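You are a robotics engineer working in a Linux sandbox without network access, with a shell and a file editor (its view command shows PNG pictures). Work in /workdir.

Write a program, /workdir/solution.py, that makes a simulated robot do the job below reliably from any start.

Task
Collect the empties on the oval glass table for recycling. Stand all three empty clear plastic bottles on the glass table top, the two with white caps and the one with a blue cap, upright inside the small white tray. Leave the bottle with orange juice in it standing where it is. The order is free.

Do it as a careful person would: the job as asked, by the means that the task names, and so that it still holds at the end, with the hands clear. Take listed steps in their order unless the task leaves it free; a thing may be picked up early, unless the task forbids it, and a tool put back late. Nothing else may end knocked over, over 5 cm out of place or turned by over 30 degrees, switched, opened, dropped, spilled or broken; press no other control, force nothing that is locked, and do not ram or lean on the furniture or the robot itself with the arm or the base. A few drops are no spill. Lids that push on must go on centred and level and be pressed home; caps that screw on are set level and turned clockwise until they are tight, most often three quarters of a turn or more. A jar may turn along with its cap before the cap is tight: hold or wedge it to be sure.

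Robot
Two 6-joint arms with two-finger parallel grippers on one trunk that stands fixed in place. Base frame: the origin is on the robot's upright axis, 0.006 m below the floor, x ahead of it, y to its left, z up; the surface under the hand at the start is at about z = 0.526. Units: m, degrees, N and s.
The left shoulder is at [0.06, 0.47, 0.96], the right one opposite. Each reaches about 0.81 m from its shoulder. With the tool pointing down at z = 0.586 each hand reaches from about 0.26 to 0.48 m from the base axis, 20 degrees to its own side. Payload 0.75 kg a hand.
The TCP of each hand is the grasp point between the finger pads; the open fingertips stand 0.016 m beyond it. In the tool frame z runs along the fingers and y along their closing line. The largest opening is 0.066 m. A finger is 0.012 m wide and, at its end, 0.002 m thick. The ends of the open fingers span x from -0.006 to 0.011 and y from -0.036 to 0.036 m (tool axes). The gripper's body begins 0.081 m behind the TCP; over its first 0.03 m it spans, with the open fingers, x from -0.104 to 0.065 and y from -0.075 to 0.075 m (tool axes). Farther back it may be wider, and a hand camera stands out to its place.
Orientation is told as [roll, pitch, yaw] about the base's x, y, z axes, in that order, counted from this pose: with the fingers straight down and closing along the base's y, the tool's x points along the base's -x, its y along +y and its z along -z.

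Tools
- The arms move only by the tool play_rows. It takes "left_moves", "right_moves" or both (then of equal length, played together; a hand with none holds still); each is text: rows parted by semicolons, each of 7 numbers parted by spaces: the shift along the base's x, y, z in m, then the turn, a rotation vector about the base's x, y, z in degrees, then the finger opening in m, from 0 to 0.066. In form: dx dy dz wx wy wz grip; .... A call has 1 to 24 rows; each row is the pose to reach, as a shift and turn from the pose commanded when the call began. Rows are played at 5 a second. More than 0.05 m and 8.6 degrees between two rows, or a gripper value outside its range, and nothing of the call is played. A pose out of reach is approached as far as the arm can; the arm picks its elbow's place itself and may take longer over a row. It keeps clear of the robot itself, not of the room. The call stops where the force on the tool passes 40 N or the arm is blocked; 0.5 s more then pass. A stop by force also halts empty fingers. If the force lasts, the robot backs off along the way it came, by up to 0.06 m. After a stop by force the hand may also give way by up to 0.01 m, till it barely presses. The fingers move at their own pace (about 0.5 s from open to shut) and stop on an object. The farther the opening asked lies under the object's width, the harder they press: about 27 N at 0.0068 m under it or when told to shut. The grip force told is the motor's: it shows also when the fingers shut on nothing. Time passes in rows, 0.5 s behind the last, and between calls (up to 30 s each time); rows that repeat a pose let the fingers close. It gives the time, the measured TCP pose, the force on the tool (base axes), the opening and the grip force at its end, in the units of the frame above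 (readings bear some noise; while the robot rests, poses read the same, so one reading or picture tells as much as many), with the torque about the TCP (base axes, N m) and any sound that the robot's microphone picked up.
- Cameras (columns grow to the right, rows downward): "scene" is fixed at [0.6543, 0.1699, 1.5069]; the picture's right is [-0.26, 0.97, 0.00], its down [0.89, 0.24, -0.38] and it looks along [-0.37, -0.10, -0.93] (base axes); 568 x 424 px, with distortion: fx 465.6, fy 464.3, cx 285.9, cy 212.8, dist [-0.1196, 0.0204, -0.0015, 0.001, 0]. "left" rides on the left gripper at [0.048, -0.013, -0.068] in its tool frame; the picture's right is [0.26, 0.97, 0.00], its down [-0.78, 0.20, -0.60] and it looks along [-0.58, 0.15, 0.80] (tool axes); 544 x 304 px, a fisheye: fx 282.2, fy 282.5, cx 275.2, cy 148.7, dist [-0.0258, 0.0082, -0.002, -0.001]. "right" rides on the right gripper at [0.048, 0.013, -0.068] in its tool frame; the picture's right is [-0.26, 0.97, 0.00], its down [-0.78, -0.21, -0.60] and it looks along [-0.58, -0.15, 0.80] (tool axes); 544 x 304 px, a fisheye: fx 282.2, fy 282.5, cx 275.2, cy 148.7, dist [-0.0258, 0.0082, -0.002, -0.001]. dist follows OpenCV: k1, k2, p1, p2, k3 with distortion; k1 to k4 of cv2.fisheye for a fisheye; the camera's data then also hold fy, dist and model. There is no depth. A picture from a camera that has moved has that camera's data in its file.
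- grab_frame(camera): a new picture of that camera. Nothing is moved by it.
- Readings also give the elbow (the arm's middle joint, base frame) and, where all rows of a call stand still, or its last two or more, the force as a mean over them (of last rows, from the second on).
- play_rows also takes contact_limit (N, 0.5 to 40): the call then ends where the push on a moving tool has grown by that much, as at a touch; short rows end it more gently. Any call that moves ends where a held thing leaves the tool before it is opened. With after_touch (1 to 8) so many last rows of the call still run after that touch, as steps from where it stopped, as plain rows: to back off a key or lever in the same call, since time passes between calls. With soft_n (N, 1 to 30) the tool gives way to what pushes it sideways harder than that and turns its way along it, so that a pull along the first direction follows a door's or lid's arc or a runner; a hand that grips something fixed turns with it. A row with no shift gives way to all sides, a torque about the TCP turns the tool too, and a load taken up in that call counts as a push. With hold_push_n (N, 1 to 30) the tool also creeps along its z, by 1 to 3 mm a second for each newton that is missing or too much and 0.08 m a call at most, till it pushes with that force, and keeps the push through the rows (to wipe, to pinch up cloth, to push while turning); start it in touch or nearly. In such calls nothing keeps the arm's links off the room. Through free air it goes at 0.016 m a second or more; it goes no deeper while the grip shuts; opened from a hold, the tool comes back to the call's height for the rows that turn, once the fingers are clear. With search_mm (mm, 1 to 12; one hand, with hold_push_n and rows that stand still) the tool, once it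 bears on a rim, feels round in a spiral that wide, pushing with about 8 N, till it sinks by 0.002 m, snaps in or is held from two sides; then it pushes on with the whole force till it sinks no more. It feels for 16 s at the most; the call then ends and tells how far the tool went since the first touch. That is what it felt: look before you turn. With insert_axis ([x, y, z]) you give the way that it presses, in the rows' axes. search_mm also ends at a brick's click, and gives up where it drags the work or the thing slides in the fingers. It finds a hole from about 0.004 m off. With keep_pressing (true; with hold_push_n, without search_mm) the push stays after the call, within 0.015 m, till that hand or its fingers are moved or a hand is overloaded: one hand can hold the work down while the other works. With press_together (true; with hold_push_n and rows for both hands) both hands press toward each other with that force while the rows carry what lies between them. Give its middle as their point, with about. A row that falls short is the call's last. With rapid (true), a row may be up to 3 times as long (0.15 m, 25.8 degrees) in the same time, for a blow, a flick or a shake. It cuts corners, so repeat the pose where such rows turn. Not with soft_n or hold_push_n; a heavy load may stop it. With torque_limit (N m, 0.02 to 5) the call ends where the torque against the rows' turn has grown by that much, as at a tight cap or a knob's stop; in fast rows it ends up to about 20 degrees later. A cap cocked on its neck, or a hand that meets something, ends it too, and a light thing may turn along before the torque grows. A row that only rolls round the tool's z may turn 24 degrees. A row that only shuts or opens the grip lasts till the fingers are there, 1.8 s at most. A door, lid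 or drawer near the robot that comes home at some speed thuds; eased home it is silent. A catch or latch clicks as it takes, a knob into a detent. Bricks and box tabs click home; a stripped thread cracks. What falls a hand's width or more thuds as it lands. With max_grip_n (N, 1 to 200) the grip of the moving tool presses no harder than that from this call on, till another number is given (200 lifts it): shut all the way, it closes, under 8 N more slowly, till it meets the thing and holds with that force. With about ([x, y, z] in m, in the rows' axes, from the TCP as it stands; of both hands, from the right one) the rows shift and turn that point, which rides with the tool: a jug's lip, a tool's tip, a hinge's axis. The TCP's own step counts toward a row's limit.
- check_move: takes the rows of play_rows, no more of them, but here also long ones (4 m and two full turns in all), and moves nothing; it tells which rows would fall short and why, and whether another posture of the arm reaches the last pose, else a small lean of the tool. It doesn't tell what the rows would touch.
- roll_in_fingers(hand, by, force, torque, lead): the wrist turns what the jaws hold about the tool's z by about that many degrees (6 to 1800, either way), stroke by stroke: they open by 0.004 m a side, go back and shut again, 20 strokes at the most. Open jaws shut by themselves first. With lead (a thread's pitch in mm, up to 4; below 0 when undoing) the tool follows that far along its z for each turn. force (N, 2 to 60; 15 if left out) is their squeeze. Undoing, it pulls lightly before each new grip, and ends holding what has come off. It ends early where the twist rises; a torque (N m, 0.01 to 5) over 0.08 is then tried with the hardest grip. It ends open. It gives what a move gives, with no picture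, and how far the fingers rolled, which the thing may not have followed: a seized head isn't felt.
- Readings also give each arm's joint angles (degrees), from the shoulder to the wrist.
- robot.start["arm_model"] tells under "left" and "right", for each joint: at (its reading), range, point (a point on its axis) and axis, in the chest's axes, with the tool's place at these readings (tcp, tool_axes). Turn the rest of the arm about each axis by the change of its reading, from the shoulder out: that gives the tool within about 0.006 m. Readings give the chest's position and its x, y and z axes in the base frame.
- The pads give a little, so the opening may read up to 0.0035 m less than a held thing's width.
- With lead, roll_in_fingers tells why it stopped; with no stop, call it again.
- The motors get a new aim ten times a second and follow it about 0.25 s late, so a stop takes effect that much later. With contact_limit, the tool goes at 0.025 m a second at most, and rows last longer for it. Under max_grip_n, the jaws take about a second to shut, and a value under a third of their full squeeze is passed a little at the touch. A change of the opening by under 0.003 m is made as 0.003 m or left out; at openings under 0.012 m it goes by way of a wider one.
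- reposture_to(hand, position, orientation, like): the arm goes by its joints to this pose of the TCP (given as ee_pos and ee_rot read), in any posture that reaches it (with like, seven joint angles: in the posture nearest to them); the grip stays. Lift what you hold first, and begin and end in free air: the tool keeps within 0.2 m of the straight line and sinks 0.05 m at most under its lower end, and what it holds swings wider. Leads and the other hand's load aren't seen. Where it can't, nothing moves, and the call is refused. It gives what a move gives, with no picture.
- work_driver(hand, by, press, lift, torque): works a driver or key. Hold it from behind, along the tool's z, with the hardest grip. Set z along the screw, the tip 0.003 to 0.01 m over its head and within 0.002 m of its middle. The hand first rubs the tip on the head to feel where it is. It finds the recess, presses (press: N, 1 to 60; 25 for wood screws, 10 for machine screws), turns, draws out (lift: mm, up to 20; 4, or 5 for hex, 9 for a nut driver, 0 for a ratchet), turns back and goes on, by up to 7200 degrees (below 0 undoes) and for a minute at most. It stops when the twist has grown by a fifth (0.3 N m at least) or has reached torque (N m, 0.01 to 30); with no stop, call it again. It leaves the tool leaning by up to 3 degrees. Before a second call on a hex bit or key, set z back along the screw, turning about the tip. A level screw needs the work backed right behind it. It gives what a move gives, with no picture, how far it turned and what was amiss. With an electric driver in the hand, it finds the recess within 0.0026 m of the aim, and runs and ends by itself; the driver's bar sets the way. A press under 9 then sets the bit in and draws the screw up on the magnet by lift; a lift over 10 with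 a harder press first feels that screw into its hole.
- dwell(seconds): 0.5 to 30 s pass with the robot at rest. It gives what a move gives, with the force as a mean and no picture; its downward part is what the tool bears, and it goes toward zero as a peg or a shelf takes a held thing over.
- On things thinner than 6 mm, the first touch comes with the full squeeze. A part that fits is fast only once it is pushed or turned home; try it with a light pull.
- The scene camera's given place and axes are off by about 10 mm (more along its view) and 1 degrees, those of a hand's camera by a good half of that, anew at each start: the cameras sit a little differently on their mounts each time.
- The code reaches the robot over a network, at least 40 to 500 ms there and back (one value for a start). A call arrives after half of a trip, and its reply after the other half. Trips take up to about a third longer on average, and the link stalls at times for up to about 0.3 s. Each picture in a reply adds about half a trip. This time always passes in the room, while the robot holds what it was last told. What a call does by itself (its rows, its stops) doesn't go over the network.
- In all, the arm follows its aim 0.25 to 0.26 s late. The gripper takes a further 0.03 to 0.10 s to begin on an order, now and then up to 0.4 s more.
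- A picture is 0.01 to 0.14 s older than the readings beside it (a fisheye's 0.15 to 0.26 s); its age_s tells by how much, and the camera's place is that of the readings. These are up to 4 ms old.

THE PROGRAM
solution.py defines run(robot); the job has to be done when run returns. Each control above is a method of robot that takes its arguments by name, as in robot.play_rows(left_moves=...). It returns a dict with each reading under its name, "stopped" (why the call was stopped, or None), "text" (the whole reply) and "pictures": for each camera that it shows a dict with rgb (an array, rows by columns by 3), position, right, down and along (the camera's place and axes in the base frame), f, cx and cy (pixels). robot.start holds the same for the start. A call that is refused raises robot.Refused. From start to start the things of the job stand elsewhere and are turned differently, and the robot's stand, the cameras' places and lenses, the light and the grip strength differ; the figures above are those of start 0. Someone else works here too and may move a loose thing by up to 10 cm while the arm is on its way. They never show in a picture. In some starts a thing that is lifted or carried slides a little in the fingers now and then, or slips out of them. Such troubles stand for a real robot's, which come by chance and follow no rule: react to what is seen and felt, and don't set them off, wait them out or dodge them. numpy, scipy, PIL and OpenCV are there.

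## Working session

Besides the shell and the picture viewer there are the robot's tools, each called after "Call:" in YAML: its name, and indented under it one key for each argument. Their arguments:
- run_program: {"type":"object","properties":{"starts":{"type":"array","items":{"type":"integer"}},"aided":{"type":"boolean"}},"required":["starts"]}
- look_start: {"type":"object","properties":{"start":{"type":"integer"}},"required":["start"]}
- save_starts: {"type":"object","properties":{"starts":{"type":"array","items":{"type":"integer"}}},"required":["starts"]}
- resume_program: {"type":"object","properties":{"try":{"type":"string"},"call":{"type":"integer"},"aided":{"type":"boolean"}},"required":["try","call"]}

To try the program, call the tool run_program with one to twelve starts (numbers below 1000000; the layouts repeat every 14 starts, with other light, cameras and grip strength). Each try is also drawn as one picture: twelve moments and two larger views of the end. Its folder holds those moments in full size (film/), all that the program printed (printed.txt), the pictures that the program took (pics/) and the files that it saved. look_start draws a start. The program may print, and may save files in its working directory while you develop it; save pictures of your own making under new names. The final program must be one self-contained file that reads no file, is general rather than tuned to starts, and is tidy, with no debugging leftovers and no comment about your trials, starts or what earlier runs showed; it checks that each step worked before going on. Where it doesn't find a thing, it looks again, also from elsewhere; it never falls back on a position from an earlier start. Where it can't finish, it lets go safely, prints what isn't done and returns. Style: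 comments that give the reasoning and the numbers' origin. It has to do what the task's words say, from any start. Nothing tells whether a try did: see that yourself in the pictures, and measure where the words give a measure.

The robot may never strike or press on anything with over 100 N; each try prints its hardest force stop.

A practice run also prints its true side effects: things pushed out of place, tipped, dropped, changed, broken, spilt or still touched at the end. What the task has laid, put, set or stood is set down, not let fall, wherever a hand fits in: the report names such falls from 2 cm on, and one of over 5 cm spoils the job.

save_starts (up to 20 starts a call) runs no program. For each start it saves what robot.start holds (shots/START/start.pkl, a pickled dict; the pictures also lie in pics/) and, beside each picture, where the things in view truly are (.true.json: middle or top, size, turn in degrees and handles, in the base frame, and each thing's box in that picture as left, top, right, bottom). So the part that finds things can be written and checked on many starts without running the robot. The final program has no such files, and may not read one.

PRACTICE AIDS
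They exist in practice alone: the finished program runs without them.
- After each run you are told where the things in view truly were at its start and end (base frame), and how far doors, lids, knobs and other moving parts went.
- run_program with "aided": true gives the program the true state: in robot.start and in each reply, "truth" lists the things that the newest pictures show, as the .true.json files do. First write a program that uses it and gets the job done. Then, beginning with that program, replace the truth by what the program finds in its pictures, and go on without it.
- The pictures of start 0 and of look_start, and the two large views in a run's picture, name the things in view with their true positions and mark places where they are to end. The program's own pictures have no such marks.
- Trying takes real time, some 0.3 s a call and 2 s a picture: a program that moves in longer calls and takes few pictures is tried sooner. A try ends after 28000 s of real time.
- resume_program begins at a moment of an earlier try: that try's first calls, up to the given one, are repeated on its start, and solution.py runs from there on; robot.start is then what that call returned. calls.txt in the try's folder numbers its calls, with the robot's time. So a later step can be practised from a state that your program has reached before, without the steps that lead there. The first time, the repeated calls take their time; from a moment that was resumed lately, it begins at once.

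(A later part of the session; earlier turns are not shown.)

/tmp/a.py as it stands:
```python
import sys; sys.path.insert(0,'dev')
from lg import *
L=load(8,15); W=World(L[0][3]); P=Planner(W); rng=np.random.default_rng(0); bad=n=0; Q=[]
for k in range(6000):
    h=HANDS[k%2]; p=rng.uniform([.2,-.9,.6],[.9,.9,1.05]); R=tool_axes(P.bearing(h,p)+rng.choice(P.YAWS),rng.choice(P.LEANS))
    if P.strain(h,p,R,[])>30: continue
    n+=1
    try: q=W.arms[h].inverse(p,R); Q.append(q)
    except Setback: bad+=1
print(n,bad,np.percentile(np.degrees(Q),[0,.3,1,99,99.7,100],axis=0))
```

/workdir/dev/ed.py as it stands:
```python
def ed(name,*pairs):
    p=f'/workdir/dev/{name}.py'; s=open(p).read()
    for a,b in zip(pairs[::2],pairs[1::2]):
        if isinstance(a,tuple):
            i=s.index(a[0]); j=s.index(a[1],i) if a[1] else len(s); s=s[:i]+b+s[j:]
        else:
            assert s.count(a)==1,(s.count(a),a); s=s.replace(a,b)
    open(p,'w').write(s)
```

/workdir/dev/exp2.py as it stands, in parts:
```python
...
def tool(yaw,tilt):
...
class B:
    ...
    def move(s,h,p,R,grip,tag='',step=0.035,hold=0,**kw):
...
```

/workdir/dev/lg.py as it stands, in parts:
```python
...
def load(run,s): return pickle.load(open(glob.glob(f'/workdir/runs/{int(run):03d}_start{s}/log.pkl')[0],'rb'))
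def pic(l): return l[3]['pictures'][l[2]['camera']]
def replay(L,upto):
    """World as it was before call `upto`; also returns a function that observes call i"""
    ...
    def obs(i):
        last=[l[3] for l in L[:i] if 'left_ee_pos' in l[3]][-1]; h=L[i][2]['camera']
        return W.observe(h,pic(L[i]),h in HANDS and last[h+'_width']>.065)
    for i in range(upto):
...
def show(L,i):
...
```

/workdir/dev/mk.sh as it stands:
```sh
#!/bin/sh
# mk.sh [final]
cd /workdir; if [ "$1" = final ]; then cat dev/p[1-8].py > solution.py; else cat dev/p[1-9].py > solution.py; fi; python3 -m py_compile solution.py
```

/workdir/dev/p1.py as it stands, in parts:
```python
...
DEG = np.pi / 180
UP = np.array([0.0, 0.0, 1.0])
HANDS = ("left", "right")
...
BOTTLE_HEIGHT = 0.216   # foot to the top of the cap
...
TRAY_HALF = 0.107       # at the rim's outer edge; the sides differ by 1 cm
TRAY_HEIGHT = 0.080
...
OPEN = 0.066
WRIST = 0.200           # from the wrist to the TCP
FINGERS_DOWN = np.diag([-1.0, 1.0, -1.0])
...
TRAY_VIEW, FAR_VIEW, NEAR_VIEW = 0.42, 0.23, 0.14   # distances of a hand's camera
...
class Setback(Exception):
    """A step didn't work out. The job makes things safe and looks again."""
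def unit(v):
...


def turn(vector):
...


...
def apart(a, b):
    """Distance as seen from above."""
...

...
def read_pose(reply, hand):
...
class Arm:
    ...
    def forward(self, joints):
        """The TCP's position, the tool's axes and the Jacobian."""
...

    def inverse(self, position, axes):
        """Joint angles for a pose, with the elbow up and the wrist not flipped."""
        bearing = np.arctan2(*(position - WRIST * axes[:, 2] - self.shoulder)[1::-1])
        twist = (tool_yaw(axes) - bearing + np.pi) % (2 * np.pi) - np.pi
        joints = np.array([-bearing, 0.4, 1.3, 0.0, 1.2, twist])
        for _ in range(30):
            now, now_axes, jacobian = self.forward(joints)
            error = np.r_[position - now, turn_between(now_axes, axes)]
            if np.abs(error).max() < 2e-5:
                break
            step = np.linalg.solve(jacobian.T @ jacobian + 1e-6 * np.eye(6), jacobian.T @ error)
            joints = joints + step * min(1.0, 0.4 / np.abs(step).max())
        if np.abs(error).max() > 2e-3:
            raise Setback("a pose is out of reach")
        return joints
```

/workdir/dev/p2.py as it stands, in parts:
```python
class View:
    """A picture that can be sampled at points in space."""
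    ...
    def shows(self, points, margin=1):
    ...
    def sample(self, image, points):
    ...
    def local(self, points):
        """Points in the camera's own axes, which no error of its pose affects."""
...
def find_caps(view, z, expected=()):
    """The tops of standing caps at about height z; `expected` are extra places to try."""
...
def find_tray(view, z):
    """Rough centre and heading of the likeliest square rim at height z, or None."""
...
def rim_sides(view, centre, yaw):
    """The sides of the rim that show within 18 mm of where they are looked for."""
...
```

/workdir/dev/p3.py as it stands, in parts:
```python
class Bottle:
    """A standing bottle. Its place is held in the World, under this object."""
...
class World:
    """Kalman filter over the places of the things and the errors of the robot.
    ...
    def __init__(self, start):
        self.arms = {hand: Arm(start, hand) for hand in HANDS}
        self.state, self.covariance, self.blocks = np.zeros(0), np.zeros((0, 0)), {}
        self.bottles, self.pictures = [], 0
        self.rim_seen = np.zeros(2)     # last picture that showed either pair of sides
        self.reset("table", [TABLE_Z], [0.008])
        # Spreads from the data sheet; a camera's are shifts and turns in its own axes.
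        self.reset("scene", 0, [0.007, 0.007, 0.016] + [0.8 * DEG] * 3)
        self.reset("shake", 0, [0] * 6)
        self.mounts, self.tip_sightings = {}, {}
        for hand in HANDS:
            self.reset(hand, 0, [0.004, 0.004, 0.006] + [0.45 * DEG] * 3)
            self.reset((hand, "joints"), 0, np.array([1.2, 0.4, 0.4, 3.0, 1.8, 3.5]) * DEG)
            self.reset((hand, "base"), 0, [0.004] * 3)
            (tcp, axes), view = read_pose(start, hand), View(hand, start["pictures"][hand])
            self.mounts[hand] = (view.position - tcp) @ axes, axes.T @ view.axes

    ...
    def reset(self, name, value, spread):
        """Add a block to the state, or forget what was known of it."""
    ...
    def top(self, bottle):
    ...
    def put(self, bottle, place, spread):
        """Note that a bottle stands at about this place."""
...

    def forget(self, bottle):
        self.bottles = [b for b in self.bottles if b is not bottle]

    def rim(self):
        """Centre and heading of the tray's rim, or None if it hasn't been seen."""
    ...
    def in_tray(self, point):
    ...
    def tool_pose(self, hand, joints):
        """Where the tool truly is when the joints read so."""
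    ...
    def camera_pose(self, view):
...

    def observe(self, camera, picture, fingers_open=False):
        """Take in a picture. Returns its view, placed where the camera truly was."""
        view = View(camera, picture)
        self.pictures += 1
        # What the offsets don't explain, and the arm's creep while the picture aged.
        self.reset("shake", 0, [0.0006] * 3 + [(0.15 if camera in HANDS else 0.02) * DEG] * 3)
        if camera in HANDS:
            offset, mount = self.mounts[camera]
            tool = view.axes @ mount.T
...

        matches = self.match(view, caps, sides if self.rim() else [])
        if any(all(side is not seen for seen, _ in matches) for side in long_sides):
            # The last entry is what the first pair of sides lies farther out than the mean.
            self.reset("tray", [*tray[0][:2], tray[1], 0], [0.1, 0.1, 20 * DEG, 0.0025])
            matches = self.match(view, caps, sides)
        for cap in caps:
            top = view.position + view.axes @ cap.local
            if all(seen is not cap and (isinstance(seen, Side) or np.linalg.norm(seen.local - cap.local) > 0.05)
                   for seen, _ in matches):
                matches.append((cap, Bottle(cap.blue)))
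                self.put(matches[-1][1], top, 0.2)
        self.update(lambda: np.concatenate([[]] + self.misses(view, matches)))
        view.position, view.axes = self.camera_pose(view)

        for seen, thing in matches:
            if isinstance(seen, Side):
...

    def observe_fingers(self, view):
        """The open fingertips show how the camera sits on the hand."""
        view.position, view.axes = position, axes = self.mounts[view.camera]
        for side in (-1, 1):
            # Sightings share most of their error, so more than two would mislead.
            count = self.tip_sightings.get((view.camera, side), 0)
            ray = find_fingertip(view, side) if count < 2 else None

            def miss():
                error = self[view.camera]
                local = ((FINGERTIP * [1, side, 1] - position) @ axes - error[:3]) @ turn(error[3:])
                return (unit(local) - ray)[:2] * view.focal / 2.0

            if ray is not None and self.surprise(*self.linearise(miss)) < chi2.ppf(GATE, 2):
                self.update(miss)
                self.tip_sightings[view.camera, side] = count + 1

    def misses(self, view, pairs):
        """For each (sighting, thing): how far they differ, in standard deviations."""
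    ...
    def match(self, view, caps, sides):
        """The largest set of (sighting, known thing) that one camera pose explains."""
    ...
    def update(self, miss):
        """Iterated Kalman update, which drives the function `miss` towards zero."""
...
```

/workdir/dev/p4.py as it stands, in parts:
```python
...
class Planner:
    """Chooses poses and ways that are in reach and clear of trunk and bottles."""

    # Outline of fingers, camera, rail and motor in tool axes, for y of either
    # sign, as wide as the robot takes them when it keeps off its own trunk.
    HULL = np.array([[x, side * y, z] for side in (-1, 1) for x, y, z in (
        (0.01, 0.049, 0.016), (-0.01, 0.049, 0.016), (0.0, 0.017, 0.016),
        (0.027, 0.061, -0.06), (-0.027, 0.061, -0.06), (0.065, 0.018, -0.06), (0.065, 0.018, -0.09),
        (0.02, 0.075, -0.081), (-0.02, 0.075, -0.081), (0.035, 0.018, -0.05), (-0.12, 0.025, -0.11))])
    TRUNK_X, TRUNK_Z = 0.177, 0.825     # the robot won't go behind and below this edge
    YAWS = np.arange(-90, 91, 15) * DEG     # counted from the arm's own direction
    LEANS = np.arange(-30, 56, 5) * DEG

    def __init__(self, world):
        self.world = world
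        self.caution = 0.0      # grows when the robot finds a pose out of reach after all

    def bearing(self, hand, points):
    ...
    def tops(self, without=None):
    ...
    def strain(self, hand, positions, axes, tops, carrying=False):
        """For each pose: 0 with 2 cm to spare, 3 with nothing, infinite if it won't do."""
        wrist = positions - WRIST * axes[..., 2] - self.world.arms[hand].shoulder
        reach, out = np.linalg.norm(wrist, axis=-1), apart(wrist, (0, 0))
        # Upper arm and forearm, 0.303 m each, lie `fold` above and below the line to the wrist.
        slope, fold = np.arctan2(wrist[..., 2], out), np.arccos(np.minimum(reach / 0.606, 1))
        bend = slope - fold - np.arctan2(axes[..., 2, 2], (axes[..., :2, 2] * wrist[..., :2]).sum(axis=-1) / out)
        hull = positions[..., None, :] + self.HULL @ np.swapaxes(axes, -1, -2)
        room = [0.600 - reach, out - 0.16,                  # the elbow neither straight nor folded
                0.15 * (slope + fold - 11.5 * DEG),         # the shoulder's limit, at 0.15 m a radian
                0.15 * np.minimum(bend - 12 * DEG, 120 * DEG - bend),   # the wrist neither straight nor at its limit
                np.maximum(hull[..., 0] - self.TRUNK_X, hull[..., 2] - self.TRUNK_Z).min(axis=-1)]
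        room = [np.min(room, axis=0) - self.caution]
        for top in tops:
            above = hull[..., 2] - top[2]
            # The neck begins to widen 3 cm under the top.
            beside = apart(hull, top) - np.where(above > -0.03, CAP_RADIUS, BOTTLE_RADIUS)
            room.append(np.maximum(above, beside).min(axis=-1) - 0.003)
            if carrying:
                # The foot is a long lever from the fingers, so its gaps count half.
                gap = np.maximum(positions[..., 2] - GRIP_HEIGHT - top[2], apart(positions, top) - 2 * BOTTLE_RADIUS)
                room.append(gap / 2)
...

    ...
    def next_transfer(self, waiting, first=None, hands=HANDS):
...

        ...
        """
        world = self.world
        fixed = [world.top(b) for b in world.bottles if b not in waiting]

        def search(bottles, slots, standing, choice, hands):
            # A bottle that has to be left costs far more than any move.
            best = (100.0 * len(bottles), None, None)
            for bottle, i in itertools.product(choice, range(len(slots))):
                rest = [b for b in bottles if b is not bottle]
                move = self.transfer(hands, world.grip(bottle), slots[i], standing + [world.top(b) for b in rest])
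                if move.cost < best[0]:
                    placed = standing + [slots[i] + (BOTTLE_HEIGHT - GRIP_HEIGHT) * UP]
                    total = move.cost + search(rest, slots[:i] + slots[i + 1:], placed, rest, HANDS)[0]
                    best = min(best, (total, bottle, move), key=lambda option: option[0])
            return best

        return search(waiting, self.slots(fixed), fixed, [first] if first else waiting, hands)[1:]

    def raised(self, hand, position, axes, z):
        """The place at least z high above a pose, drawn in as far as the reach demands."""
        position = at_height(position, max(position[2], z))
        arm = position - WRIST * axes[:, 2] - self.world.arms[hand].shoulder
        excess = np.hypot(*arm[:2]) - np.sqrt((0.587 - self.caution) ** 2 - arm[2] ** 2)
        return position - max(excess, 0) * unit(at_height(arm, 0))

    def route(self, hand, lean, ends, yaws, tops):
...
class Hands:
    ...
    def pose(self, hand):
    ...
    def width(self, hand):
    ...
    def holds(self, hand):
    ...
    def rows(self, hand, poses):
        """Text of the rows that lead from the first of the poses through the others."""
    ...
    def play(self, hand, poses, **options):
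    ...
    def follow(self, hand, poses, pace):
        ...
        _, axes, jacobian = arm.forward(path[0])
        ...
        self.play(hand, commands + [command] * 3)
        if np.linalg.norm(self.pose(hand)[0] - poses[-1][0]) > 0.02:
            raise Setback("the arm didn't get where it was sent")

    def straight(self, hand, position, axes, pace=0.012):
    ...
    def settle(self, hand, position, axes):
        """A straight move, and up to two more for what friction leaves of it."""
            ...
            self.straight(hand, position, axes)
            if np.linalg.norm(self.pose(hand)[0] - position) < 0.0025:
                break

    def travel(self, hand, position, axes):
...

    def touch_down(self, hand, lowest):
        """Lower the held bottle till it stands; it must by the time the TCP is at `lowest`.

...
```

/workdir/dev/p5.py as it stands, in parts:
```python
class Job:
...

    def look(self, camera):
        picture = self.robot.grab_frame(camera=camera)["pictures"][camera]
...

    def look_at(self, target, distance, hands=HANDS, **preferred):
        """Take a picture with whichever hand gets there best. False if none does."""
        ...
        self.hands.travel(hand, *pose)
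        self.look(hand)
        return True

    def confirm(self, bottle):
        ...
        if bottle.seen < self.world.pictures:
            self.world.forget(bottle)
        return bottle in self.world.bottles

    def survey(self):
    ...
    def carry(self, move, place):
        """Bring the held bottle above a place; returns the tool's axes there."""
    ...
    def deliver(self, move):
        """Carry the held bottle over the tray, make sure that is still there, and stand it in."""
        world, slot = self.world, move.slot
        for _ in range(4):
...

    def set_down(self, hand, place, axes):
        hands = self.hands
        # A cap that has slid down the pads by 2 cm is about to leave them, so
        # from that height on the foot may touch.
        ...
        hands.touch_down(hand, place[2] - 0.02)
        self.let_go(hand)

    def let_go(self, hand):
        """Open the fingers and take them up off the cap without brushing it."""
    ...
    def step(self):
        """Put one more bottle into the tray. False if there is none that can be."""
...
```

```bash
cd /workdir && python3 - <<'E'
import sys; sys.path.insert(0,'/workdir/dev')
from ed import ed
ed('p1',"        joints = np.array([-bearing, 0.4, 1.3, 0.0, 1.2, twist])\n","        sign = np.sign(self.axes[0, 2])     # the arms mirror each other\n        joints = np.array([sign * bearing, 0.4, 1.3, 0.0, 1.2, -sign * twist])\n")
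E
python3 /tmp/a.py | sed -n '1p;6p'; dev/mk.sh; python3 dev/lg.py 10 16 70 112 | grep -v -E "touch|park" | cut -c1-200
```

```text
1374 0 [[ -88.971  -33.806   18.44   -74.125    8.854 -186.788]
 [  88.06    69.238  157.778   81.237  120.086  178.176]]
70 take/straight l [0.4   0.279 0.765] [-0.2, 6.3, -26.7] [-10.1, 5.7, 4.6] 0.066  
71 take/settle/straight l [0.403 0.278 0.728] [-0.2, 5.7, -26.6] [-8.7, 3.6, 7.6] 0.066  
72 take/look left [('w', 0.416, 0.262)] [0.285 0.087 0.114]
73 take/set_fingers l [0.403 0.278 0.728] [-0.2, 5.6, -26.4] [-9.2, 3.2, 6.5] 0.0301  
74 take/straight l [0.408 0.274 0.853] [-0.8, 5.6, -26.7] [-0.4, 0.6, -10.5] 0.0301  
75 deliver/carry l [0.319 0.165 0.849] [-0.6, 6.5, -47.4] [-9.0, 11.2, 0.6] 0.0301  
76 deliver/look scene [('j', 0.458, -0.001), ('b', 0.331, 0.045), ('w', 0.45, -0.102)] [0.285 0.087 0.114]
77 deliver/look left [('j', 0.458, -0.001)] [0.285 0.087 0.114]
78 deliver/set_down/settle/straight l [0.313 0.164 0.754] [-0.3, 6.9, -47.7] [0.2, 1.0, 5.3] 0.0301  
79 deliver/set_down/settle/straight l [0.316 0.162 0.753] [-0.4, 5.8, -47.7] [-1.4, 1.6, -0.3] 0.0301  
82 deliver/set_down/let_go/set_fingers l [0.319 0.16  0.753] [-0.4, 5.0, -47.8] [-2.9, 1.1, 5.4] 0.0412  
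83 deliver/set_down/let_go/set_fingers l [0.319 0.16  0.753] [-0.5, 4.8, -47.8] [-1.5, 0.9, 4.1] 0.066  
84 deliver/set_down/let_go/look left [('b', 0.338, 0.039), ('w', 0.326, 0.137)] [0.285 0.087 0.114]
85 deliver/set_down/let_go/straight l [0.321 0.157 0.796] [-0.4, 4.3, -47.5] [0.1, 0.1, -9.2] 0.066  
87 survey/look scene [('b', 0.221, 0.556), ('b', 0.335, 0.043), ('w', 0.325, 0.138), ('j', 0.458, -0.001), ('w', 0.45, -0.102)] [0.284 0.087 0.113]
88 take/look_at/travel l [0.212 0.158 0.921] [0.2, 17.2, -56.2] [-2.0, 7.5, 0.8] 0.066  
89 take/look_at/look left [('b', 0.334, 0.044), ('w', 0.45, -0.102), ('w', 0.325, 0.138), ('j', 0.458, -0.002)] [0.285 0.087 0.113]
90 take/look_at/travel l [0.186 0.516 0.896] [-0.2, 14.7, 31.8] [11.3, 2.7, 1.0] 0.066  
91 take/look_at/look left [] [0.285 0.087 0.113]
93 survey/look scene [('b', 0.221, 0.557), ('b', 0.333, 0.044), ('j', 0.458, -0.002), ('w', 0.325, 0.138), ('w', 0.45, -0.102)] [0.284 0.087 0.113]
94 take/look_at/travel l [0.211 0.159 0.929] [0.5, 16.6, -56.0] [-5.3, 12.8, -1.3] 0.066  
95 take/look_at/look left [('b', 0.333, 0.044), ('w', 0.45, -0.102), ('j', 0.458, -0.002), ('w', 0.325, 0.138)] [0.285 0.087 0.113]
96 take/look_at/travel l [0.186 0.517 0.892] [-0.1, 14.7, 31.7] [12.2, 3.9, -1.2] 0.066  
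97 take/look_at/look left [] [0.285 0.087 0.113]
99 survey/look scene [('b', 0.333, 0.044), ('j', 0.458, -0.002), ('w', 0.325, 0.138), ('w', 0.45, -0.102)] [0.285 0.087 0.113]
100 take/look_at/travel r [ 0.315 -0.062  0.925] [-1.8, 3.7, 59.3] [-9.4, -14.9, -2.6] 0.066  
101 take/look_at/travel r [0.198 0.011 0.905] [-1.8, 4.7, 74.3] [-3.8, -18.8, -1.0] 0.066  
102 take/look_at/look right [('b', 0.332, 0.044), ('w', 0.45, -0.103), ('w', 0.325, 0.138)] [0.284 0.087 0.112]
103 take/look_at/travel r [ 0.415 -0.095  0.879] [-1.5, 8.2, 50.0] [-16.6, -16.1, -1.9] 0.066  
104 take/look_at/look right [('j', 0.457, -0.002), ('w', 0.45, -0.103)] [0.284 0.087 0.111]
105 take/look_at/travel r [ 0.425 -0.095  0.79 ] [-1.8, -1.1, 51.1] [1.9, 3.4, 4.7] 0.066  
106 take/look_at/look right [('w', 0.45, -0.103), ('j', 0.457, -0.002)] [0.284 0.087 0.111]
107 take/check_reach check_move right hand would fall short: row 4 (row 4: the arm would mee
110 survey/look scene [('b', 0.221, 0.557), ('b', 0.332, 0.044), ('w', 0.324, 0.138), ('j', 0.457, -0.002), ('w', 0.45, -0.103)] [0.284 0.087 0.111]
111 take/look_at/travel l [0.215 0.159 0.926] [0.0, 16.6, -56.3] [-6.2, 12.7, -2.1] 0.066  
```

```bash
cd /workdir && python3 - <<'E'
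import sys; sys.path.insert(0,'/workdir/dev')
from ed import ed
ed('p4','''                np.maximum(hull[..., 0] - self.TRUNK_X, hull[..., 2] - self.TRUNK_Z).min(axis=-1)]
''','''                np.maximum(hull[..., 0] - trunk_x, hull[..., 2] - self.TRUNK_Z).min(axis=-1)]
''','''        room = [0.600 - reach''','''        # The robot keeps off its trunk by its readings, which may show the hand nearer than it is.
        joints = arm.rough(self.bearing(hand, positions).mean(), 0.0)
        trunk_x = self.TRUNK_X + max(self.world.tool_pose(hand, joints)[0][0] - arm.forward(joints)[0][0], -0.005)
        room = [0.600 - reach''','''        wrist = positions - WRIST * axes[..., 2] - self.world.arms[hand].shoulder
        reach''','''        arm = self.world.arms[hand]
        wrist = positions - WRIST * axes[..., 2] - arm.shoulder
        reach''',('    def touch_down',None),'''    def touch_down(self, hand, expected):
        """Lower the held bottle till it stands, which should be with the TCP at height `expected`.

        Friction upsets the robot's own force stop, so go in steps of 2.5 mm:
        in free air the tool follows each, and on the floor it stalls while the
        upward force grows by 2 to 9 N a step.
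        """
        sliding, stalls = [self.reply[hand + "_force"][2]], 0
        while self.pose(hand)[0][2] > expected - 0.02:
            position, axes = self.pose(hand)
            self.play(hand, [(position, axes), (position - 0.0025 * UP, axes)])
            height, force = self.pose(hand)[0][2], self.reply[hand + "_force"][2]
            stalls = stalls + 1 if position[2] - height < 0.001 else 0
            # Friction alone can feign 5 N, so an early touch has to be firmer than that.
            needed = 12 if not stalls else 8 if height > expected + 0.005 else 3
            if force - np.median(sliding) > needed or stalls == 7:
                return
            sliding += [] if stalls else [force]
        raise Setback("the bottle found nothing to stand on")
''')
ed('p1',('        sign = np.sign(self.axes','        for _ in range(30)'),'        joints = self.rough(bearing, twist)\n','    def inverse(','''    def rough(self, bearing, twist):
        """A half-stretched posture towards `bearing`, the fingers down and turned by `twist`."""
        sign = np.sign(self.axes[0, 2])     # the arms mirror each other
        return np.array([sign * bearing, 0.4, 1.3, 0.0, 1.2, -sign * twist])

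    def inverse(''')
ed('p5',('        # A cap that has slid down','        self.let_go(hand)'),'''        hands.settle(hand, place + 0.04 * UP, axes)
        # A cap that has slid down the pads by 2 cm is about to leave them, so
        # from that height on the foot may touch.
        hands.straight(hand, place + 0.022 * UP, axes, 0.008)
        hands.touch_down(hand, place[2])
''','''            self.world.forget(bottle)
        return''','''            self.world.forget(bottle)
            self.world.vacant.append(self.world.top(bottle))
        return''')
ed('p3','''        self.rim_seen = np''','''        self.vacant = []                # places where a close look found no bottle
        self.rim_seen = np''','''            if all(seen is not cap and (isinstance''','''            doubtful = camera not in HANDS and any(apart(top, place) < 0.02 for place in self.vacant)
            if not doubtful and all(seen is not cap and (isinstance''')
E
dev/mk.sh; python3 dev/lg.py 10 16 pics 87 91 102
```

```text
(no output)
```

View /workdir/my/a.png

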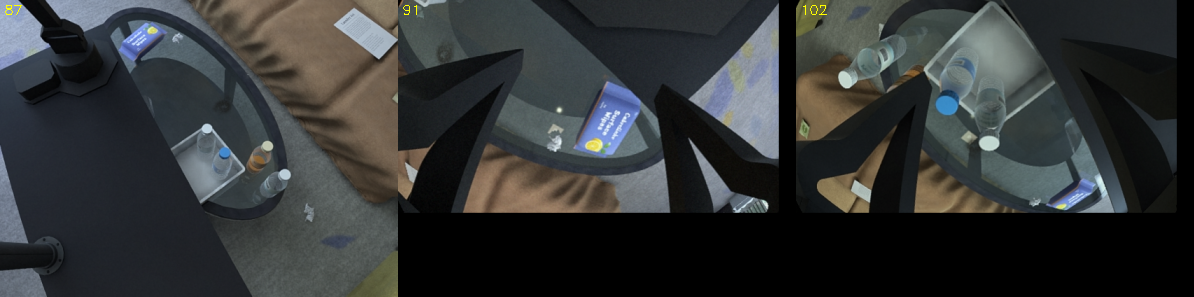

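```bash
cd /workdir && python3 - <<'E'
import sys; sys.path.insert(0,'/workdir/dev')
from ed import ed
ed('p2','''    yellow = view.sample(view.redness, centre[None])[0] > 0.36
''','''    # Caps are white, cream or sky blue: neither yellow nor violet.
    redness = view.sample(view.redness, centre[None])[0]
    hued = abs(redness) < 0.35 or colour[1] - colour[0] > 0.35 * (colour[2] - colour[0]) > 0
''',"circular and not yellow and","circular and hued and")
E
dev/mk.sh; python3 -c "
import sys; sys.path.insert(0,'dev')
from lg import *
L=load(10,16); W,obs=replay(L,88); print([(b.kind,W[b]) for b in W.bottles])"
cat > dev/rep.py <<'E'
"""rep.py RUN : per-start summary of an aided (or unaided) run from log.pkl"""
import sys; sys.path.insert(0,'/workdir/dev')
from lg import *
np.set_printoptions(precision=0)
for d in sorted(glob.glob(f'/workdir/runs/{int(sys.argv[1]):03d}_start*'),key=lambda d:int(d.split('start')[1])):
    L=pickle.load(open(d+'/log.pkl','rb')); out=d.split('start')[1]+':'; W=World(L[0][3]); prev={}
    for i,(t,m,kw,r,st) in enumerate(L):
        if m!='play_rows': continue
        h=[k for k in kw if 'moves' in k][0][:-6]; T=r.get('truth') or []
        if r['stopped']: out+=f' [STOP {i} {t}]'
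        if 'short by' in r['text']: out+=f' [SHORT {i}]'
        nxt=L[i+1][0] if i+1<len(L) else ''
        if t=='take/set_fingers' or (t.endswith('touch_down') and nxt!=t):
            for k in W.blocks: W.state[W.blocks[k]]=st[k]
            p,R=W.tool_pose(h,W.arms[h].inverse(*read_pose(r,h))); B=[x for x in T if x['name']=='empty water bottle' and apart(x['centre'],p)<0.05]
            out+=(' | %s%d w%.1f'%(h[0],round(np.degrees(np.arccos(-R[2,2]))),r[h+'_width']*1e3) if t[0]=='t' else ' > dz%.0f F%.0f'%((p[2]-W.table-.212)*1e3,r[h+'_force'][2]))+(' t%d'%B[0]['tilt'] if B else '')
            tr=[x for x in T if x['name']=='white tray']
            if t[0]!='t' and B and tr: out+=' %s'%(abs((np.array(B[0]['centre'])-tr[0]['centre'])@turn(UP*tr[0]['yaw']*DEG))[:2]*1e3)
    print(out)
E
python3 dev/rep.py 10
```

```text
[('white', array([0.325, 0.139])), ('blue', array([0.331, 0.047])), ('juice', array([0.457, 0.   ])), ('white', array([ 0.45, -0.1 ])), ('white', array([0.415, 0.264])), ('blue', array([0.306, 0.438]))]
14: | l0 w30.1 t0 > dz-0 F10 t1 [47. 44.] | l45 w29.6 t0 > dz-1 F10 t0 [49. 47.] | l0 w30.4 t0 > dz0 F8 t0 [50. 43.]
16: | l5 w31.3 t0 > dz-1 F10 t1 [50. 42.] | l0 w30.1 t0 > dz20 F5 t1 [46. 46.]
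```

Call:
run_program:
  starts: [16,17,18,19,20,21,22,23]
  aided: true

```text
start 16: the program ran to its end; ended at 241 s after 121 calls; force stops 0; side effects: none; picture: runs/011_start16/film.png
truly, at the start (base frame, m): empty water bottle middle [0.287, 0.438, 0.626], turned -104.0 degrees; white tray middle [0.273, 0.091, 0.56], turned 98.0 degrees; empty water bottle middle [0.4, 0.268, 0.626], turned 166.0 degrees; empty water bottle middle [0.443, -0.094, 0.626], turned 125.0 degrees; bottle cap middle [0.287, 0.438, 0.729], turned -104.0 degrees; bottle cap middle [0.447, 0.006, 0.729], turned -24.0 degrees; bottle cap middle [0.443, -0.094, 0.729], turned 125.0 degrees; bottle cap middle [0.4, 0.268, 0.729], turned 166.0 degrees; juice bottle middle [0.447, 0.006, 0.626], turned -24.0 degrees; used glass middle [0.181, 0.393, 0.57], turned 6.0 degrees; crumpled tissue middle [0.469, 0.686, 0.531]; pack of surface wipes middle [0.322, 0.738, 0.546], turned 21.0 degrees
truly, at the end (base frame, m): empty water bottle middle [0.307, 0.149, 0.631], turned -147.0 degrees; white tray middle [0.273, 0.091, 0.56], turned 98.0 degrees; empty water bottle middle [0.236, 0.037, 0.631], turned 39.0 degrees; empty water bottle middle [0.322, 0.05, 0.631], turned 143.0 degrees
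Looking again: a pose is out of reach
All three empties stand in the tray.

start 17: the program ran to its end; ended at 274 s after 146 calls; force stops 0; side effects: none; picture: runs/011_start17/film.png
truly, at the start (base frame, m): empty water bottle middle [0.432, -0.071, 0.631], turned -35.0 degrees; white tray middle [0.505, 0.151, 0.565], turned -90.0 degrees; empty water bottle middle [0.241, 0.011, 0.631], turned -83.0 degrees; empty water bottle middle [0.306, 0.286, 0.631], turned -33.0 degrees; bottle cap middle [0.306, 0.286, 0.734], turned -33.0 degrees; bottle cap middle [0.241, 0.011, 0.734], turned -83.0 degrees; bottle cap middle [0.432, -0.071, 0.734], turned -35.0 degrees; bottle cap middle [0.213, 0.197, 0.734], turned -170.0 degrees; juice bottle middle [0.213, 0.197, 0.631], turned -170.0 degrees
truly, at the end (base frame, m): empty water bottle middle [0.548, 0.101, 0.636], turned -18.0 degrees; white tray middle [0.505, 0.151, 0.565], turned -90.0 degrees; empty water bottle middle [0.55, 0.199, 0.636], turned 46.0 degrees; empty water bottle middle [0.454, 0.203, 0.636], turned -29.0 degrees
Looking again: a pose is out of reach
Looking again: a pose is out of reach
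Looking again: a pose is out of reach
Looking again: a pose is out of reach
All three empties stand in the tray.

start 18: the program ran to its end; ended at 177 s after 106 calls; force stops 0; side effects: bottle table is still touched; picture: runs/011_start18/film.png
truly, at the start (base frame, m): empty water bottle middle [0.504, 0.153, 0.621], turned -147.0 degrees; white tray middle [0.342, 0.106, 0.555], turned -49.0 degrees; empty water bottle middle [0.503, -0.144, 0.621], turned -128.0 degrees; empty water bottle middle [0.254, -0.073, 0.621], turned 67.0 degrees; bottle cap middle [0.329, -0.145, 0.724], turned -79.0 degrees; bottle cap middle [0.503, -0.144, 0.724], turned -128.0 degrees; bottle cap middle [0.254, -0.073, 0.724], turned 67.0 degrees; bottle cap middle [0.504, 0.153, 0.724], turned -147.0 degrees; juice bottle middle [0.329, -0.145, 0.621], turned -79.0 degrees; used glass middle [0.569, 0.365, 0.565], turned -49.0 degrees
truly, at the end (base frame, m): empty water bottle middle [0.41, 0.095, 0.626], turned -158.0 degrees; white tray middle [0.342, 0.106, 0.555], turned -49.0 degrees; empty water bottle middle [0.342, 0.037, 0.747], turned -104.0 degrees; empty water bottle middle [0.273, 0.116, 0.626], turned 138.0 degrees; bottle cap middle [0.342, 0.037, 0.85], turned -104.0 degrees; bottle cap middle [0.41, 0.095, 0.729], turned -158.0 degrees; bottle cap middle [0.273, 0.116, 0.729], turned 138.0 degrees; bottle cap middle [0.329, -0.145, 0.724], turned -79.0 degrees; juice bottle middle [0.329, -0.145, 0.621], turned -79.0 degrees
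Looking again: the place for the bottle is out of reach
Looking again: there is no clear way to the tray
Looking again: there is no clear way to the tray
Looking again: there is no clear way to the tray
Looking again: there is no clear way to the tray
Looking again: there is no clear way to the tray
Looking again: there is no clear way to the tray
Looking again: there is no clear way to the tray
Looking again: there is no clear way to the tray
Looking again: there is no clear way to the tray
All three empties stand in the tray.

start 19: the program ran to its end; ended at 176 s after 118 calls; force stops 0; side effects: none; picture: runs/011_start19/film.png
truly, at the start (base frame, m): empty water bottle middle [0.352, 0.153, 0.628], turned 178.0 degrees; white tray middle [0.307, -0.046, 0.562], turned -2.0 degrees; empty water bottle middle [0.473, -0.075, 0.628], turned 166.0 degrees; empty water bottle middle [0.348, -0.218, 0.628], turned 88.0 degrees; bottle cap middle [0.481, -0.227, 0.731], turned -32.0 degrees; bottle cap middle [0.352, 0.153, 0.731], turned 178.0 degrees; bottle cap middle [0.348, -0.218, 0.731], turned 88.0 degrees; bottle cap middle [0.473, -0.075, 0.731], turned 166.0 degrees; juice bottle middle [0.481, -0.227, 0.628], turned -32.0 degrees; used glass middle [0.274, 0.291, 0.572], turned -2.0 degrees
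truly, at the end (base frame, m): empty water bottle middle [0.362, -0.007, 0.633], turned 167.0 degrees; white tray middle [0.307, -0.046, 0.562], turned -2.0 degrees; empty water bottle middle [0.353, -0.096, 0.633], turned 175.0 degrees; empty water bottle middle [0.257, -0.001, 0.633], turned 83.0 degrees
All three empties stand in the tray.

start 20: the program ran to its end; ended at 261 s after 152 calls; force stops 0; side effects: none; picture: runs/011_start20/film.png
truly, at the start (base frame, m): empty water bottle middle [0.407, -0.166, 0.636], turned -14.0 degrees; white tray middle [0.536, 0.068, 0.569], turned -142.0 degrees; empty water bottle middle [0.321, -0.064, 0.636], turned 2.0 degrees; empty water bottle middle [0.384, 0.157, 0.636], turned 62.0 degrees; bottle cap middle [0.407, -0.166, 0.739], turned -14.0 degrees; bottle cap middle [0.384, 0.157, 0.739], turned 62.0 degrees; bottle cap middle [0.321, -0.064, 0.739], turned 2.0 degrees; bottle cap middle [0.286, 0.094, 0.739], turned -172.0 degrees; juice bottle middle [0.286, 0.094, 0.636], turned -172.0 degrees; used glass middle [0.673, -0.034, 0.58], turned -142.0 degrees
truly, at the end (base frame, m): empty water bottle middle [0.526, 0.005, 0.641], turned 34.0 degrees; white tray middle [0.536, 0.068, 0.569], turned -142.0 degrees; empty water bottle middle [0.597, 0.065, 0.641], turned 59.0 degrees; empty water bottle middle [0.472, 0.071, 0.641], turned 61.0 degrees
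Looking again: the arm didn't get where it was sent
Looking again: the place for the bottle is out of reach
All three empties stand in the tray.

start 21: the program ran to its end; ended at 149 s after 105 calls; force stops 0; side effects: none; picture: runs/011_start21/film.png
truly, at the start (base frame, m): empty water bottle middle [0.509, 0.67, 0.624], turned -81.0 degrees; white tray middle [0.337, 0.525, 0.558], turned -95.0 degrees; empty water bottle middle [0.566, 0.476, 0.624], turned 111.0 degrees; empty water bottle middle [0.427, 0.268, 0.624], turned 96.0 degrees; used glass middle [0.303, 0.773, 0.568], turned 2.0 degrees; bottle cap middle [0.427, 0.268, 0.727], turned 96.0 degrees; bottle cap middle [0.509, 0.67, 0.727], turned -81.0 degrees
truly, at the end (base frame, m): empty water bottle middle [0.292, 0.575, 0.629], turned -80.0 degrees; white tray middle [0.337, 0.525, 0.558], turned -95.0 degrees; empty water bottle middle [0.378, 0.566, 0.63], turned 127.0 degrees; empty water bottle middle [0.37, 0.474, 0.629], turned 125.0 degrees; bottle cap middle [0.292, 0.575, 0.732], turned -80.0 degrees; bottle cap middle [0.378, 0.566, 0.733], turned 127.0 degrees; bottle cap middle [0.37, 0.474, 0.732], turned 125.0 degrees
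All three empties stand in the tray.

start 22: the program ran to its end; ended at 190 s after 120 calls; force stops 0; side effects: none; picture: runs/011_start22/film.png
truly, at the start (base frame, m): empty water bottle middle [0.289, -0.254, 0.624], turned 50.0 degrees; white tray middle [0.518, -0.104, 0.557], turned -4.0 degrees; empty water bottle middle [0.315, -0.039, 0.624], turned 86.0 degrees; empty water bottle middle [0.373, 0.058, 0.624], turned -177.0 degrees; bottle cap middle [0.284, 0.075, 0.727], turned 156.0 degrees; bottle cap middle [0.315, -0.039, 0.727], turned 86.0 degrees; bottle cap middle [0.373, 0.058, 0.727], turned -177.0 degrees; bottle cap middle [0.289, -0.254, 0.727], turned 50.0 degrees; juice bottle middle [0.284, 0.075, 0.624], turned 156.0 degrees; used glass middle [0.553, -0.344, 0.567], turned -174.0 degrees
truly, at the end (base frame, m): empty water bottle middle [0.469, -0.145, 0.629], turned 45.0 degrees; white tray middle [0.518, -0.104, 0.557], turned -4.0 degrees; empty water bottle middle [0.473, -0.05, 0.629], turned 72.0 degrees; empty water bottle middle [0.571, -0.149, 0.629], turned 156.0 degrees
Looking again: the arm didn't get where it was sent
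All three empties stand in the tray.

start 23: the program ran to its end; ended at 178 s after 115 calls; force stops 0; side effects: none; picture: runs/011_start23/film.png
truly, at the start (base frame, m): empty water bottle middle [0.555, -0.516, 0.62], turned 90.0 degrees; white tray middle [0.597, -0.168, 0.553], turned 58.0 degrees; empty water bottle middle [0.348, -0.407, 0.62], turned -24.0 degrees; empty water bottle middle [0.355, -0.088, 0.62], turned -65.0 degrees; bottle cap middle [0.348, -0.407, 0.723], turned -24.0 degrees; bottle cap middle [0.355, -0.088, 0.723], turned -65.0 degrees; bottle cap middle [0.314, -0.2, 0.723], turned -163.0 degrees; bottle cap middle [0.555, -0.516, 0.723], turned 90.0 degrees; juice bottle middle [0.314, -0.2, 0.62], turned -163.0 degrees
truly, at the end (base frame, m): empty water bottle middle [0.613, -0.232, 0.625], turned 120.0 degrees; white tray middle [0.597, -0.168, 0.553], turned 58.0 degrees; empty water bottle middle [0.537, -0.188, 0.625], turned -9.0 degrees; empty water bottle middle [0.59, -0.103, 0.625], turned -37.0 degrees
All three empties stand in the tray.
```

```bash
cd /workdir && python3 dev/rep.py 11
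```

```text
16: | l5 w30.4 t0 > dz1 F10 t1 [51. 41.] | l5 w30.1 t0 > dz-1 F10 t1 [48. 43.] | r5 w31.3 t0 > dz-0 F9 t1 [48. 44.]
17: | l30 w30.9 t0 > dz3 F10 t1 [50. 44.] | l1 w31.1 t1 > dz-0 F8 t1 [52. 49.] | l10 w30.2 t0 > dz1 F9 t1 [48. 46.]
18: | l5 w30.2 t1 > dz1 F14 t1 [51. 45.] | l0 w30.2 t0 > dz1 F10 t0 [53. 44.] | r5 w31.0 t0
19: | r0 w30.4 t0 > dz-2 F11 t1 [51. 43.] | r6 w30.1 t0 > dz1 F10 t1 [49. 47.] | l0 w30.1 t0 > dz-1 F11 t1 [53. 42.]
20: | l36 w30.0 t0 > dz2 F9 t1 [48. 40.] | l5 w29.7 t0 > dz-0 F10 t0 [49. 42.] | r25 w31.6 t1 > dz-7 F10 t0 [250. 107.] | r25 w30.5 t0 > dz1 F9 t0 [47. 44.]
21: | l0 w30.3 t0 > dz1 F16 t1 [49. 39.] | l0 w29.6 t0 > dz1 F26 t1 [47. 48.] | l0 w30.3 t0 > dz1 F13 t1 [46. 38.]
22: | r15 w31.9 t0 > dz-1 F11 t0 [56. 41.] | r0 w30.2 t0 > dz1 F10 t1 [47. 43.] | r6 w30.9 t1 > dz-0 F9 t1 [47. 50.]
23: | r0 w30.7 t1 > dz-0 F10 t0 [49. 41.] | r10 w30.7 t0 > dz1 F9 t0 [46. 47.] | r25 w31.0 t0 > dz1 F10 t1 [51. 41.]
```

```bash
cd /workdir
cat > /tmp/a.py <<'E'
import sys; sys.path.insert(0,'dev')
from lg import *
for s in(16,17):
    L=load(11,s)
    for i,(t,m,kw,r,st) in enumerate(L):
        if m=='check_move' and 'fall short' in r['text']:
            h=list(kw)[0][:-6]; p,R=read_pose([l[3] for l in L[:i] if 'left_ee_pos' in l[3]][-1],h); rows=np.array([x.split() for x in kw[h+'_moves'].split(';')],float)
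            print(s,i,r['text'][:150]); print('   ',[(np.round(p+x[:3],3).tolist(),Rotation.from_matrix(turn(x[3:6]*DEG)@R@FINGERS_DOWN).as_euler('xyz',degrees=True).round().tolist()) for x in rows[[0,3]]])
for s in(20,22):
    L=load(11,s)
    for i,l in enumerate(L[:-1]):
        if l[0].split('/')[0] in('take','deliver') and L[i+1][0].split('/')[0] in('recover','survey') and 'let_go' not in l[0]:
            for j in(i-2,i-1,i): show(L,j)
            if l[1]=='play_rows': print(list(l[2].values())[0][-120:])
L=load(11,18)
for i in range(93,98): show(L,i)
E
python3 /tmp/a.py
```

```text
16 12 right hand would fall short: row 4 (row 4: the arm would meet the robot's body; short by 0.004 m and 0.0 degrees; no clear posture reaches the last po
    [([0.44, -0.085, 0.725], [-3.0, -6.0, 52.0]), ([0.231, 0.045, 0.729], [-2.0, -3.0, 168.0])]
17 77 left hand would fall short: row 1 (row 1: the arm would meet the robot's body; short by 0.011 m and 1.0 degrees; another posture of the arm reaches th
    [([0.242, 0.011, 0.729], [-1.0, -1.0, -161.0]), ([0.55, 0.197, 0.735], [4.0, -4.0, -32.0])]
17 87 left hand would fall short: row 1 (row 1: the arm would meet the robot's body; short by 0.011 m and 1.0 degrees; another posture of the arm reaches th
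    [([0.242, 0.011, 0.729], [-1.0, -1.0, -161.0]), ([0.55, 0.197, 0.734], [4.0, -4.0, -32.0])]
17 97 left hand would fall short: row 1 (row 1: the arm would meet the robot's body; short by 0.008 m and 1.0 degrees; another posture of the arm reaches th
    [([0.242, 0.011, 0.728], [-1.0, -1.0, -161.0]), ([0.55, 0.197, 0.734], [4.0, -4.0, -32.0])]
17 107 left hand would fall short: row 1 (row 1: the arm would meet the robot's body; short by 0.012 m and 1.0 degrees; another posture of the arm reaches th
    [([0.242, 0.011, 0.728], [-1.0, -1.0, -161.0]), ([0.55, 0.197, 0.734], [4.0, -4.0, -32.0])]
93 deliver/carry r [0.524 0.005 0.849] [-1.4, -25.0, 46.5] [-21.2, -21.3, -0.9] 0.0316  
94 deliver/look scene [('w', 0.472, 0.069), ('j', 0.286, 0.093)] [0.536 0.065 0.661]
95 deliver/look right [('w', 0.598, 0.063)] [0.715 0.171 0.641]
93 take/set_fingers r [ 0.501 -0.145  0.718] [-1.0, -3.4, 40.1] [15.2, 10.5, -4.4] 0.031  
94 take/straight r [ 0.508 -0.143  0.852] [-1.3, -4.3, 39.7] [-0.1, -0.5, -8.3] 0.031  
95 deliver/carry r [0.342 0.033 0.838] [-0.9, -3.7, 64.0] [-10.9, -19.8, 1.6] 0.031  
96 deliver/look scene [('w', 0.334, 0.046), ('w', 0.276, 0.116)] [0.345 0.105 0.722]
97 deliver/look right [('w', 0.276, 0.116)] [0.345 0.105 0.722]
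```

```bash
cd /workdir && cat > /tmp/a.py <<'E'
import sys; sys.path.insert(0,'dev')
from lg import *
from multiprocessing import Pool
def one(s):
    L=load(11,s); out=[]; W=World(L[0][3])
    for i,l in enumerate(L[:-1]):
        if l[1]!='grab_frame': continue
        st=l[4] if 'tray' in l[4] else L[i+1][4]; h=l[2]['camera']; v=View(h,pic(l))
        for k in W.blocks: W.state[W.blocks[k]]=st[k]
        if h in HANDS: o,m=W.mounts[h]; tool=v.axes@m.T; v.joints=W.arms[h].inverse(v.position-tool@o,tool)
        v.position,v.axes=W.camera_pose(v); t=find_tray(v,W.table+.08)
        if not t: continue
        sides=rim_sides(v,*t); tr=[x for x in L[-1][3]['truth']+L[0][3]['truth'] if x['name']=='white tray'][0]
        out.append((s,i,l[0],h,apart(t[0],tr['centre']),[int(x.weight) for x in sides]))
    return out
O=sum(Pool(2).map(one,range(16,24)),[])
for o in O:
    if o[4]>0.04 and sum(o[5])>22: print(o)
for t in('survey/look','deliver/look'): print(t,sorted(sum(o[5]) for o in O if o[4]<0.04 and o[2]==t and o[3]=='scene'))
E
python3 /tmp/a.py; python3 dev/lg.py 11 20 pics 94 95
```

```text
(16, 17, 'take/look_at/look', 'left', np.float64(0.05645121206746814), [35, 23, 16])
(17, 106, 'take/look_at/look', 'left', np.float64(0.5695677694396437), [15, 10])
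(17, 116, 'take/look_at/look', 'left', np.float64(0.5696599863076189), [24])
(17, 126, 'deliver/look', 'left', np.float64(0.20903887198318888), [25])
(20, 95, 'deliver/look', 'right', np.float64(0.20829543150542884), [8, 32])
(20, 132, 'deliver/look', 'right', np.float64(0.17432927444594745), [4, 33])
(23, 46, 'take/look_at/look', 'right', np.float64(0.07796394493331191), [12, 19])
survey/look [48, 51, 54, 93, 94, 98, 98, 115, 116, 118, 118, 120, 120, 120, 122, 122, 123, 123, 124, 124, 125, 125, 125, 126, 126, 126, 127, 127, 131, 136]
deliver/look [48, 55, 58, 58, 61, 64, 68, 69, 70, 70, 70, 73, 77, 81, 88, 93, 94, 96, 99, 100, 101, 105, 105, 109, 118]
```

View /workdir/my/a.png

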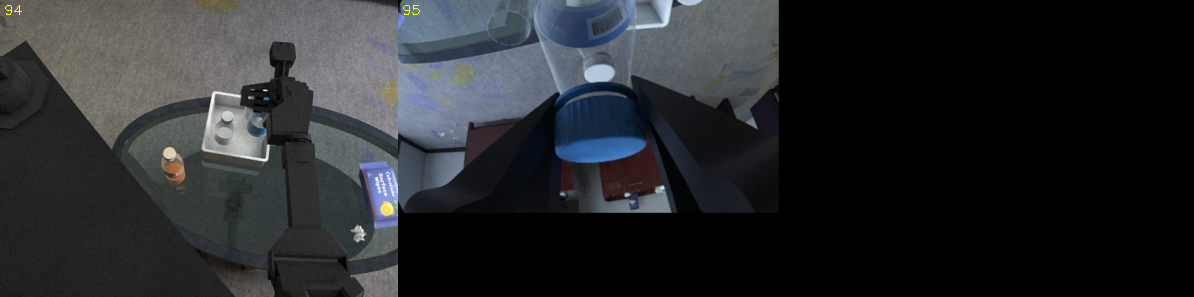

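```bash
cd /workdir && python3 - <<'E'
import sys; sys.path.insert(0,'/workdir/dev')
from ed import ed
ed('p3',('    def observe(self','    def observe_fingers'),'''    def observe(self, camera, picture, fingers_open, held, seek_tray):
        """Take in a picture. Returns its view, placed where the camera truly was.

        `held` lists the places of caps that are in a hand. Only with `seek_tray`
        is the tray looked for away from its known place.
        """
        view = View(camera, picture)
        self.pictures += 1
        # What the offsets don't explain, and the arm's creep while the picture aged.
        self.reset("shake", 0, [0.0006] * 3 + [(0.15 if camera in HANDS else 0.02) * DEG] * 3)
        if camera in HANDS:
            offset, mount = self.mounts[camera]
            tool = view.axes @ mount.T
            view.joints = self.arms[camera].inverse(view.position - tool @ offset, tool)
            if fingers_open:
                self.observe_fingers(view)
        view.position, view.axes = self.camera_pose(view)

        expected = [top for top in map(self.top, self.bottles) if view.shows(top)]
        caps = [cap for cap in find_caps(view, self.table + BOTTLE_HEIGHT, expected)
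                if all(np.linalg.norm(np.cross(unit(cap.local), view.local(place))) > 0.025 for place in held)]
        sides = rim_sides(view, *self.rim()) if self.rim() else []
        matches = self.match(view, caps, sides)
        tray = find_tray(view, self.table + TRAY_HEIGHT) if seek_tray else None
        if tray:
            explained = sum(seen.weight for seen, _ in matches if isinstance(seen, Side))
            sides = rim_sides(view, *tray)
            corner = any(abs(np.sin(a.facing - b.facing)) > 0.7 for a, b in itertools.combinations(sides, 2))
            # It takes a clear corner, and half a side more than the old place explains.
            if corner and sum(side.weight for side in sides) > max(42, explained + 17):
                self.put_tray(*tray)
                matches = self.match(view, caps, sides)
        for cap in caps:
            top = view.position + view.axes @ cap.local
            taken = any(isinstance(seen, Cap) and np.linalg.norm(seen.local - cap.local) < 0.05 for seen, _ in matches)
            refuted = camera not in HANDS and any(apart(top, place) < 0.02 for place in self.vacant)
            if not taken and not refuted:
                matches.append((cap, Bottle(cap.blue)))
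                self.put(matches[-1][1], top, 0.2)
        self.update(lambda: np.concatenate([[]] + self.misses(view, matches)))
        view.position, view.axes = self.camera_pose(view)

        for seen, thing in matches:
            if isinstance(seen, Side):
                self.rim_seen[thing % 2] = self.pictures
            else:
                thing.seen = self.pictures
                thing.oranges += [] if seen.orange is None else [seen.orange]
                # Two bottles can't overlap, so an older entry there has been moved.
                self.bottles = [thing] + [b for b in self.bottles if apart(self[b], self[thing]) > 0.05]
        return view

''','''    def forget(self''','''    def put_tray(self, centre, yaw):
        """Note that the tray is at about this place; what stood in it has gone along."""
        riders = [(b, self.top(b) - self.rim()[0]) for b in self.bottles if self.in_tray(self.top(b))]
        # The last entry is how much farther out than TRAY_HALF the first pair of sides lies.
        self.reset("tray", [*centre[:2], yaw, 0], [0.1, 0.1, 20 * DEG, 0.0025])
        for bottle, offset in riders:
            self.put(bottle, centre + offset, 0.02)

    def forget(self''')
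ed('p4',"(0.035, 0.018, -0.05), (-0.12, 0.025, -0.11))])","(0.035, 0.018, -0.05),\n        (-0.075, 0.025, -0.085), (-0.104, 0.025, -0.1), (-0.13, 0.025, -0.11))])","poses[-1][0]) > 0.02:","poses[-1][0]) > 0.04:",
'''            if np.linalg.norm(self.pose(hand)[0] - position) < 0.0025:
                break
''','''            miss = np.linalg.norm(self.pose(hand)[0] - position)
            if miss < 0.0025:
                return
        if miss > 0.008:
            raise Setback("the arm didn't get where it was sent")
''')
ed('p5',('    def look(self','    def look_at'),'''    def look(self, camera, seek_tray=False):
        hands = self.hands
        picture = self.robot.grab_frame(camera=camera)["pictures"][camera]
        fingers_open = camera in HANDS and hands.width(camera) > OPEN - 0.001
        held = [hands.pose(hand)[0] for hand in HANDS if hands.holds(hand)]
        return self.world.observe(camera, picture, fingers_open, held, seek_tray or camera not in HANDS)

''','''        self.look(hand)
        return True''','''        self.look(hand, seek_tray=distance > FAR_VIEW)
        return True''',('        world, slot = self.world, move.slot','    def set_down'),'''        world = self.world

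        def nearest_slot(place):
            slots = self.planner.slots(self.planner.tops())
            if not slots:
                raise Setback("no free place in the tray was seen")
            return min(slots, key=lambda slot: apart(slot, place))

        slot = move.slot
        for attempt in range(3):
            self.look("scene")
            slot = nearest_slot(slot)
            axes = self.carry(move, slot)
            since = world.pictures
            self.look("scene")
            self.look(move.hand)
            # The arm may hide the rim from both cameras. Then a second
            # look from where the bottle was taken has to do.
            if (world.rim_seen.min() > since or attempt) and apart(nearest_slot(slot), slot) < 0.008:
                return self.set_down(move.hand, nearest_slot(slot), axes)
            self.carry(move, self.held[1])
        raise Setback("the tray doesn't stay where it is")

''')
ed('lg',"h in HANDS and last[h+'_width']>.065)","h in HANDS and last[h+'_width']>.065,[W.tool_pose(k,W.arms[k].inverse(*read_pose(last,k)))[0] for k in HANDS if .012<last[k+'_width']<.04],h=='scene' or pic(L[i])['position'][2]>.97)")
E
dev/mk.sh; python3 -c "
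import sys; sys.path.insert(0,'dev')
from lg import *
L=load(11,18); W,obs=replay(L,98); print([(b.kind,W[b]) for b in W.bottles])"
```

```text
[('white', array([0.277, 0.118])), ('white', array([0.335, 0.047])), ('white', array([ 0.507, -0.144])), ('blue', array([0.413, 0.096])), ('juice', array([ 0.333, -0.144])), ('blue', array([0.507, 0.155])), ('white', array([ 0.257, -0.072]))]
```

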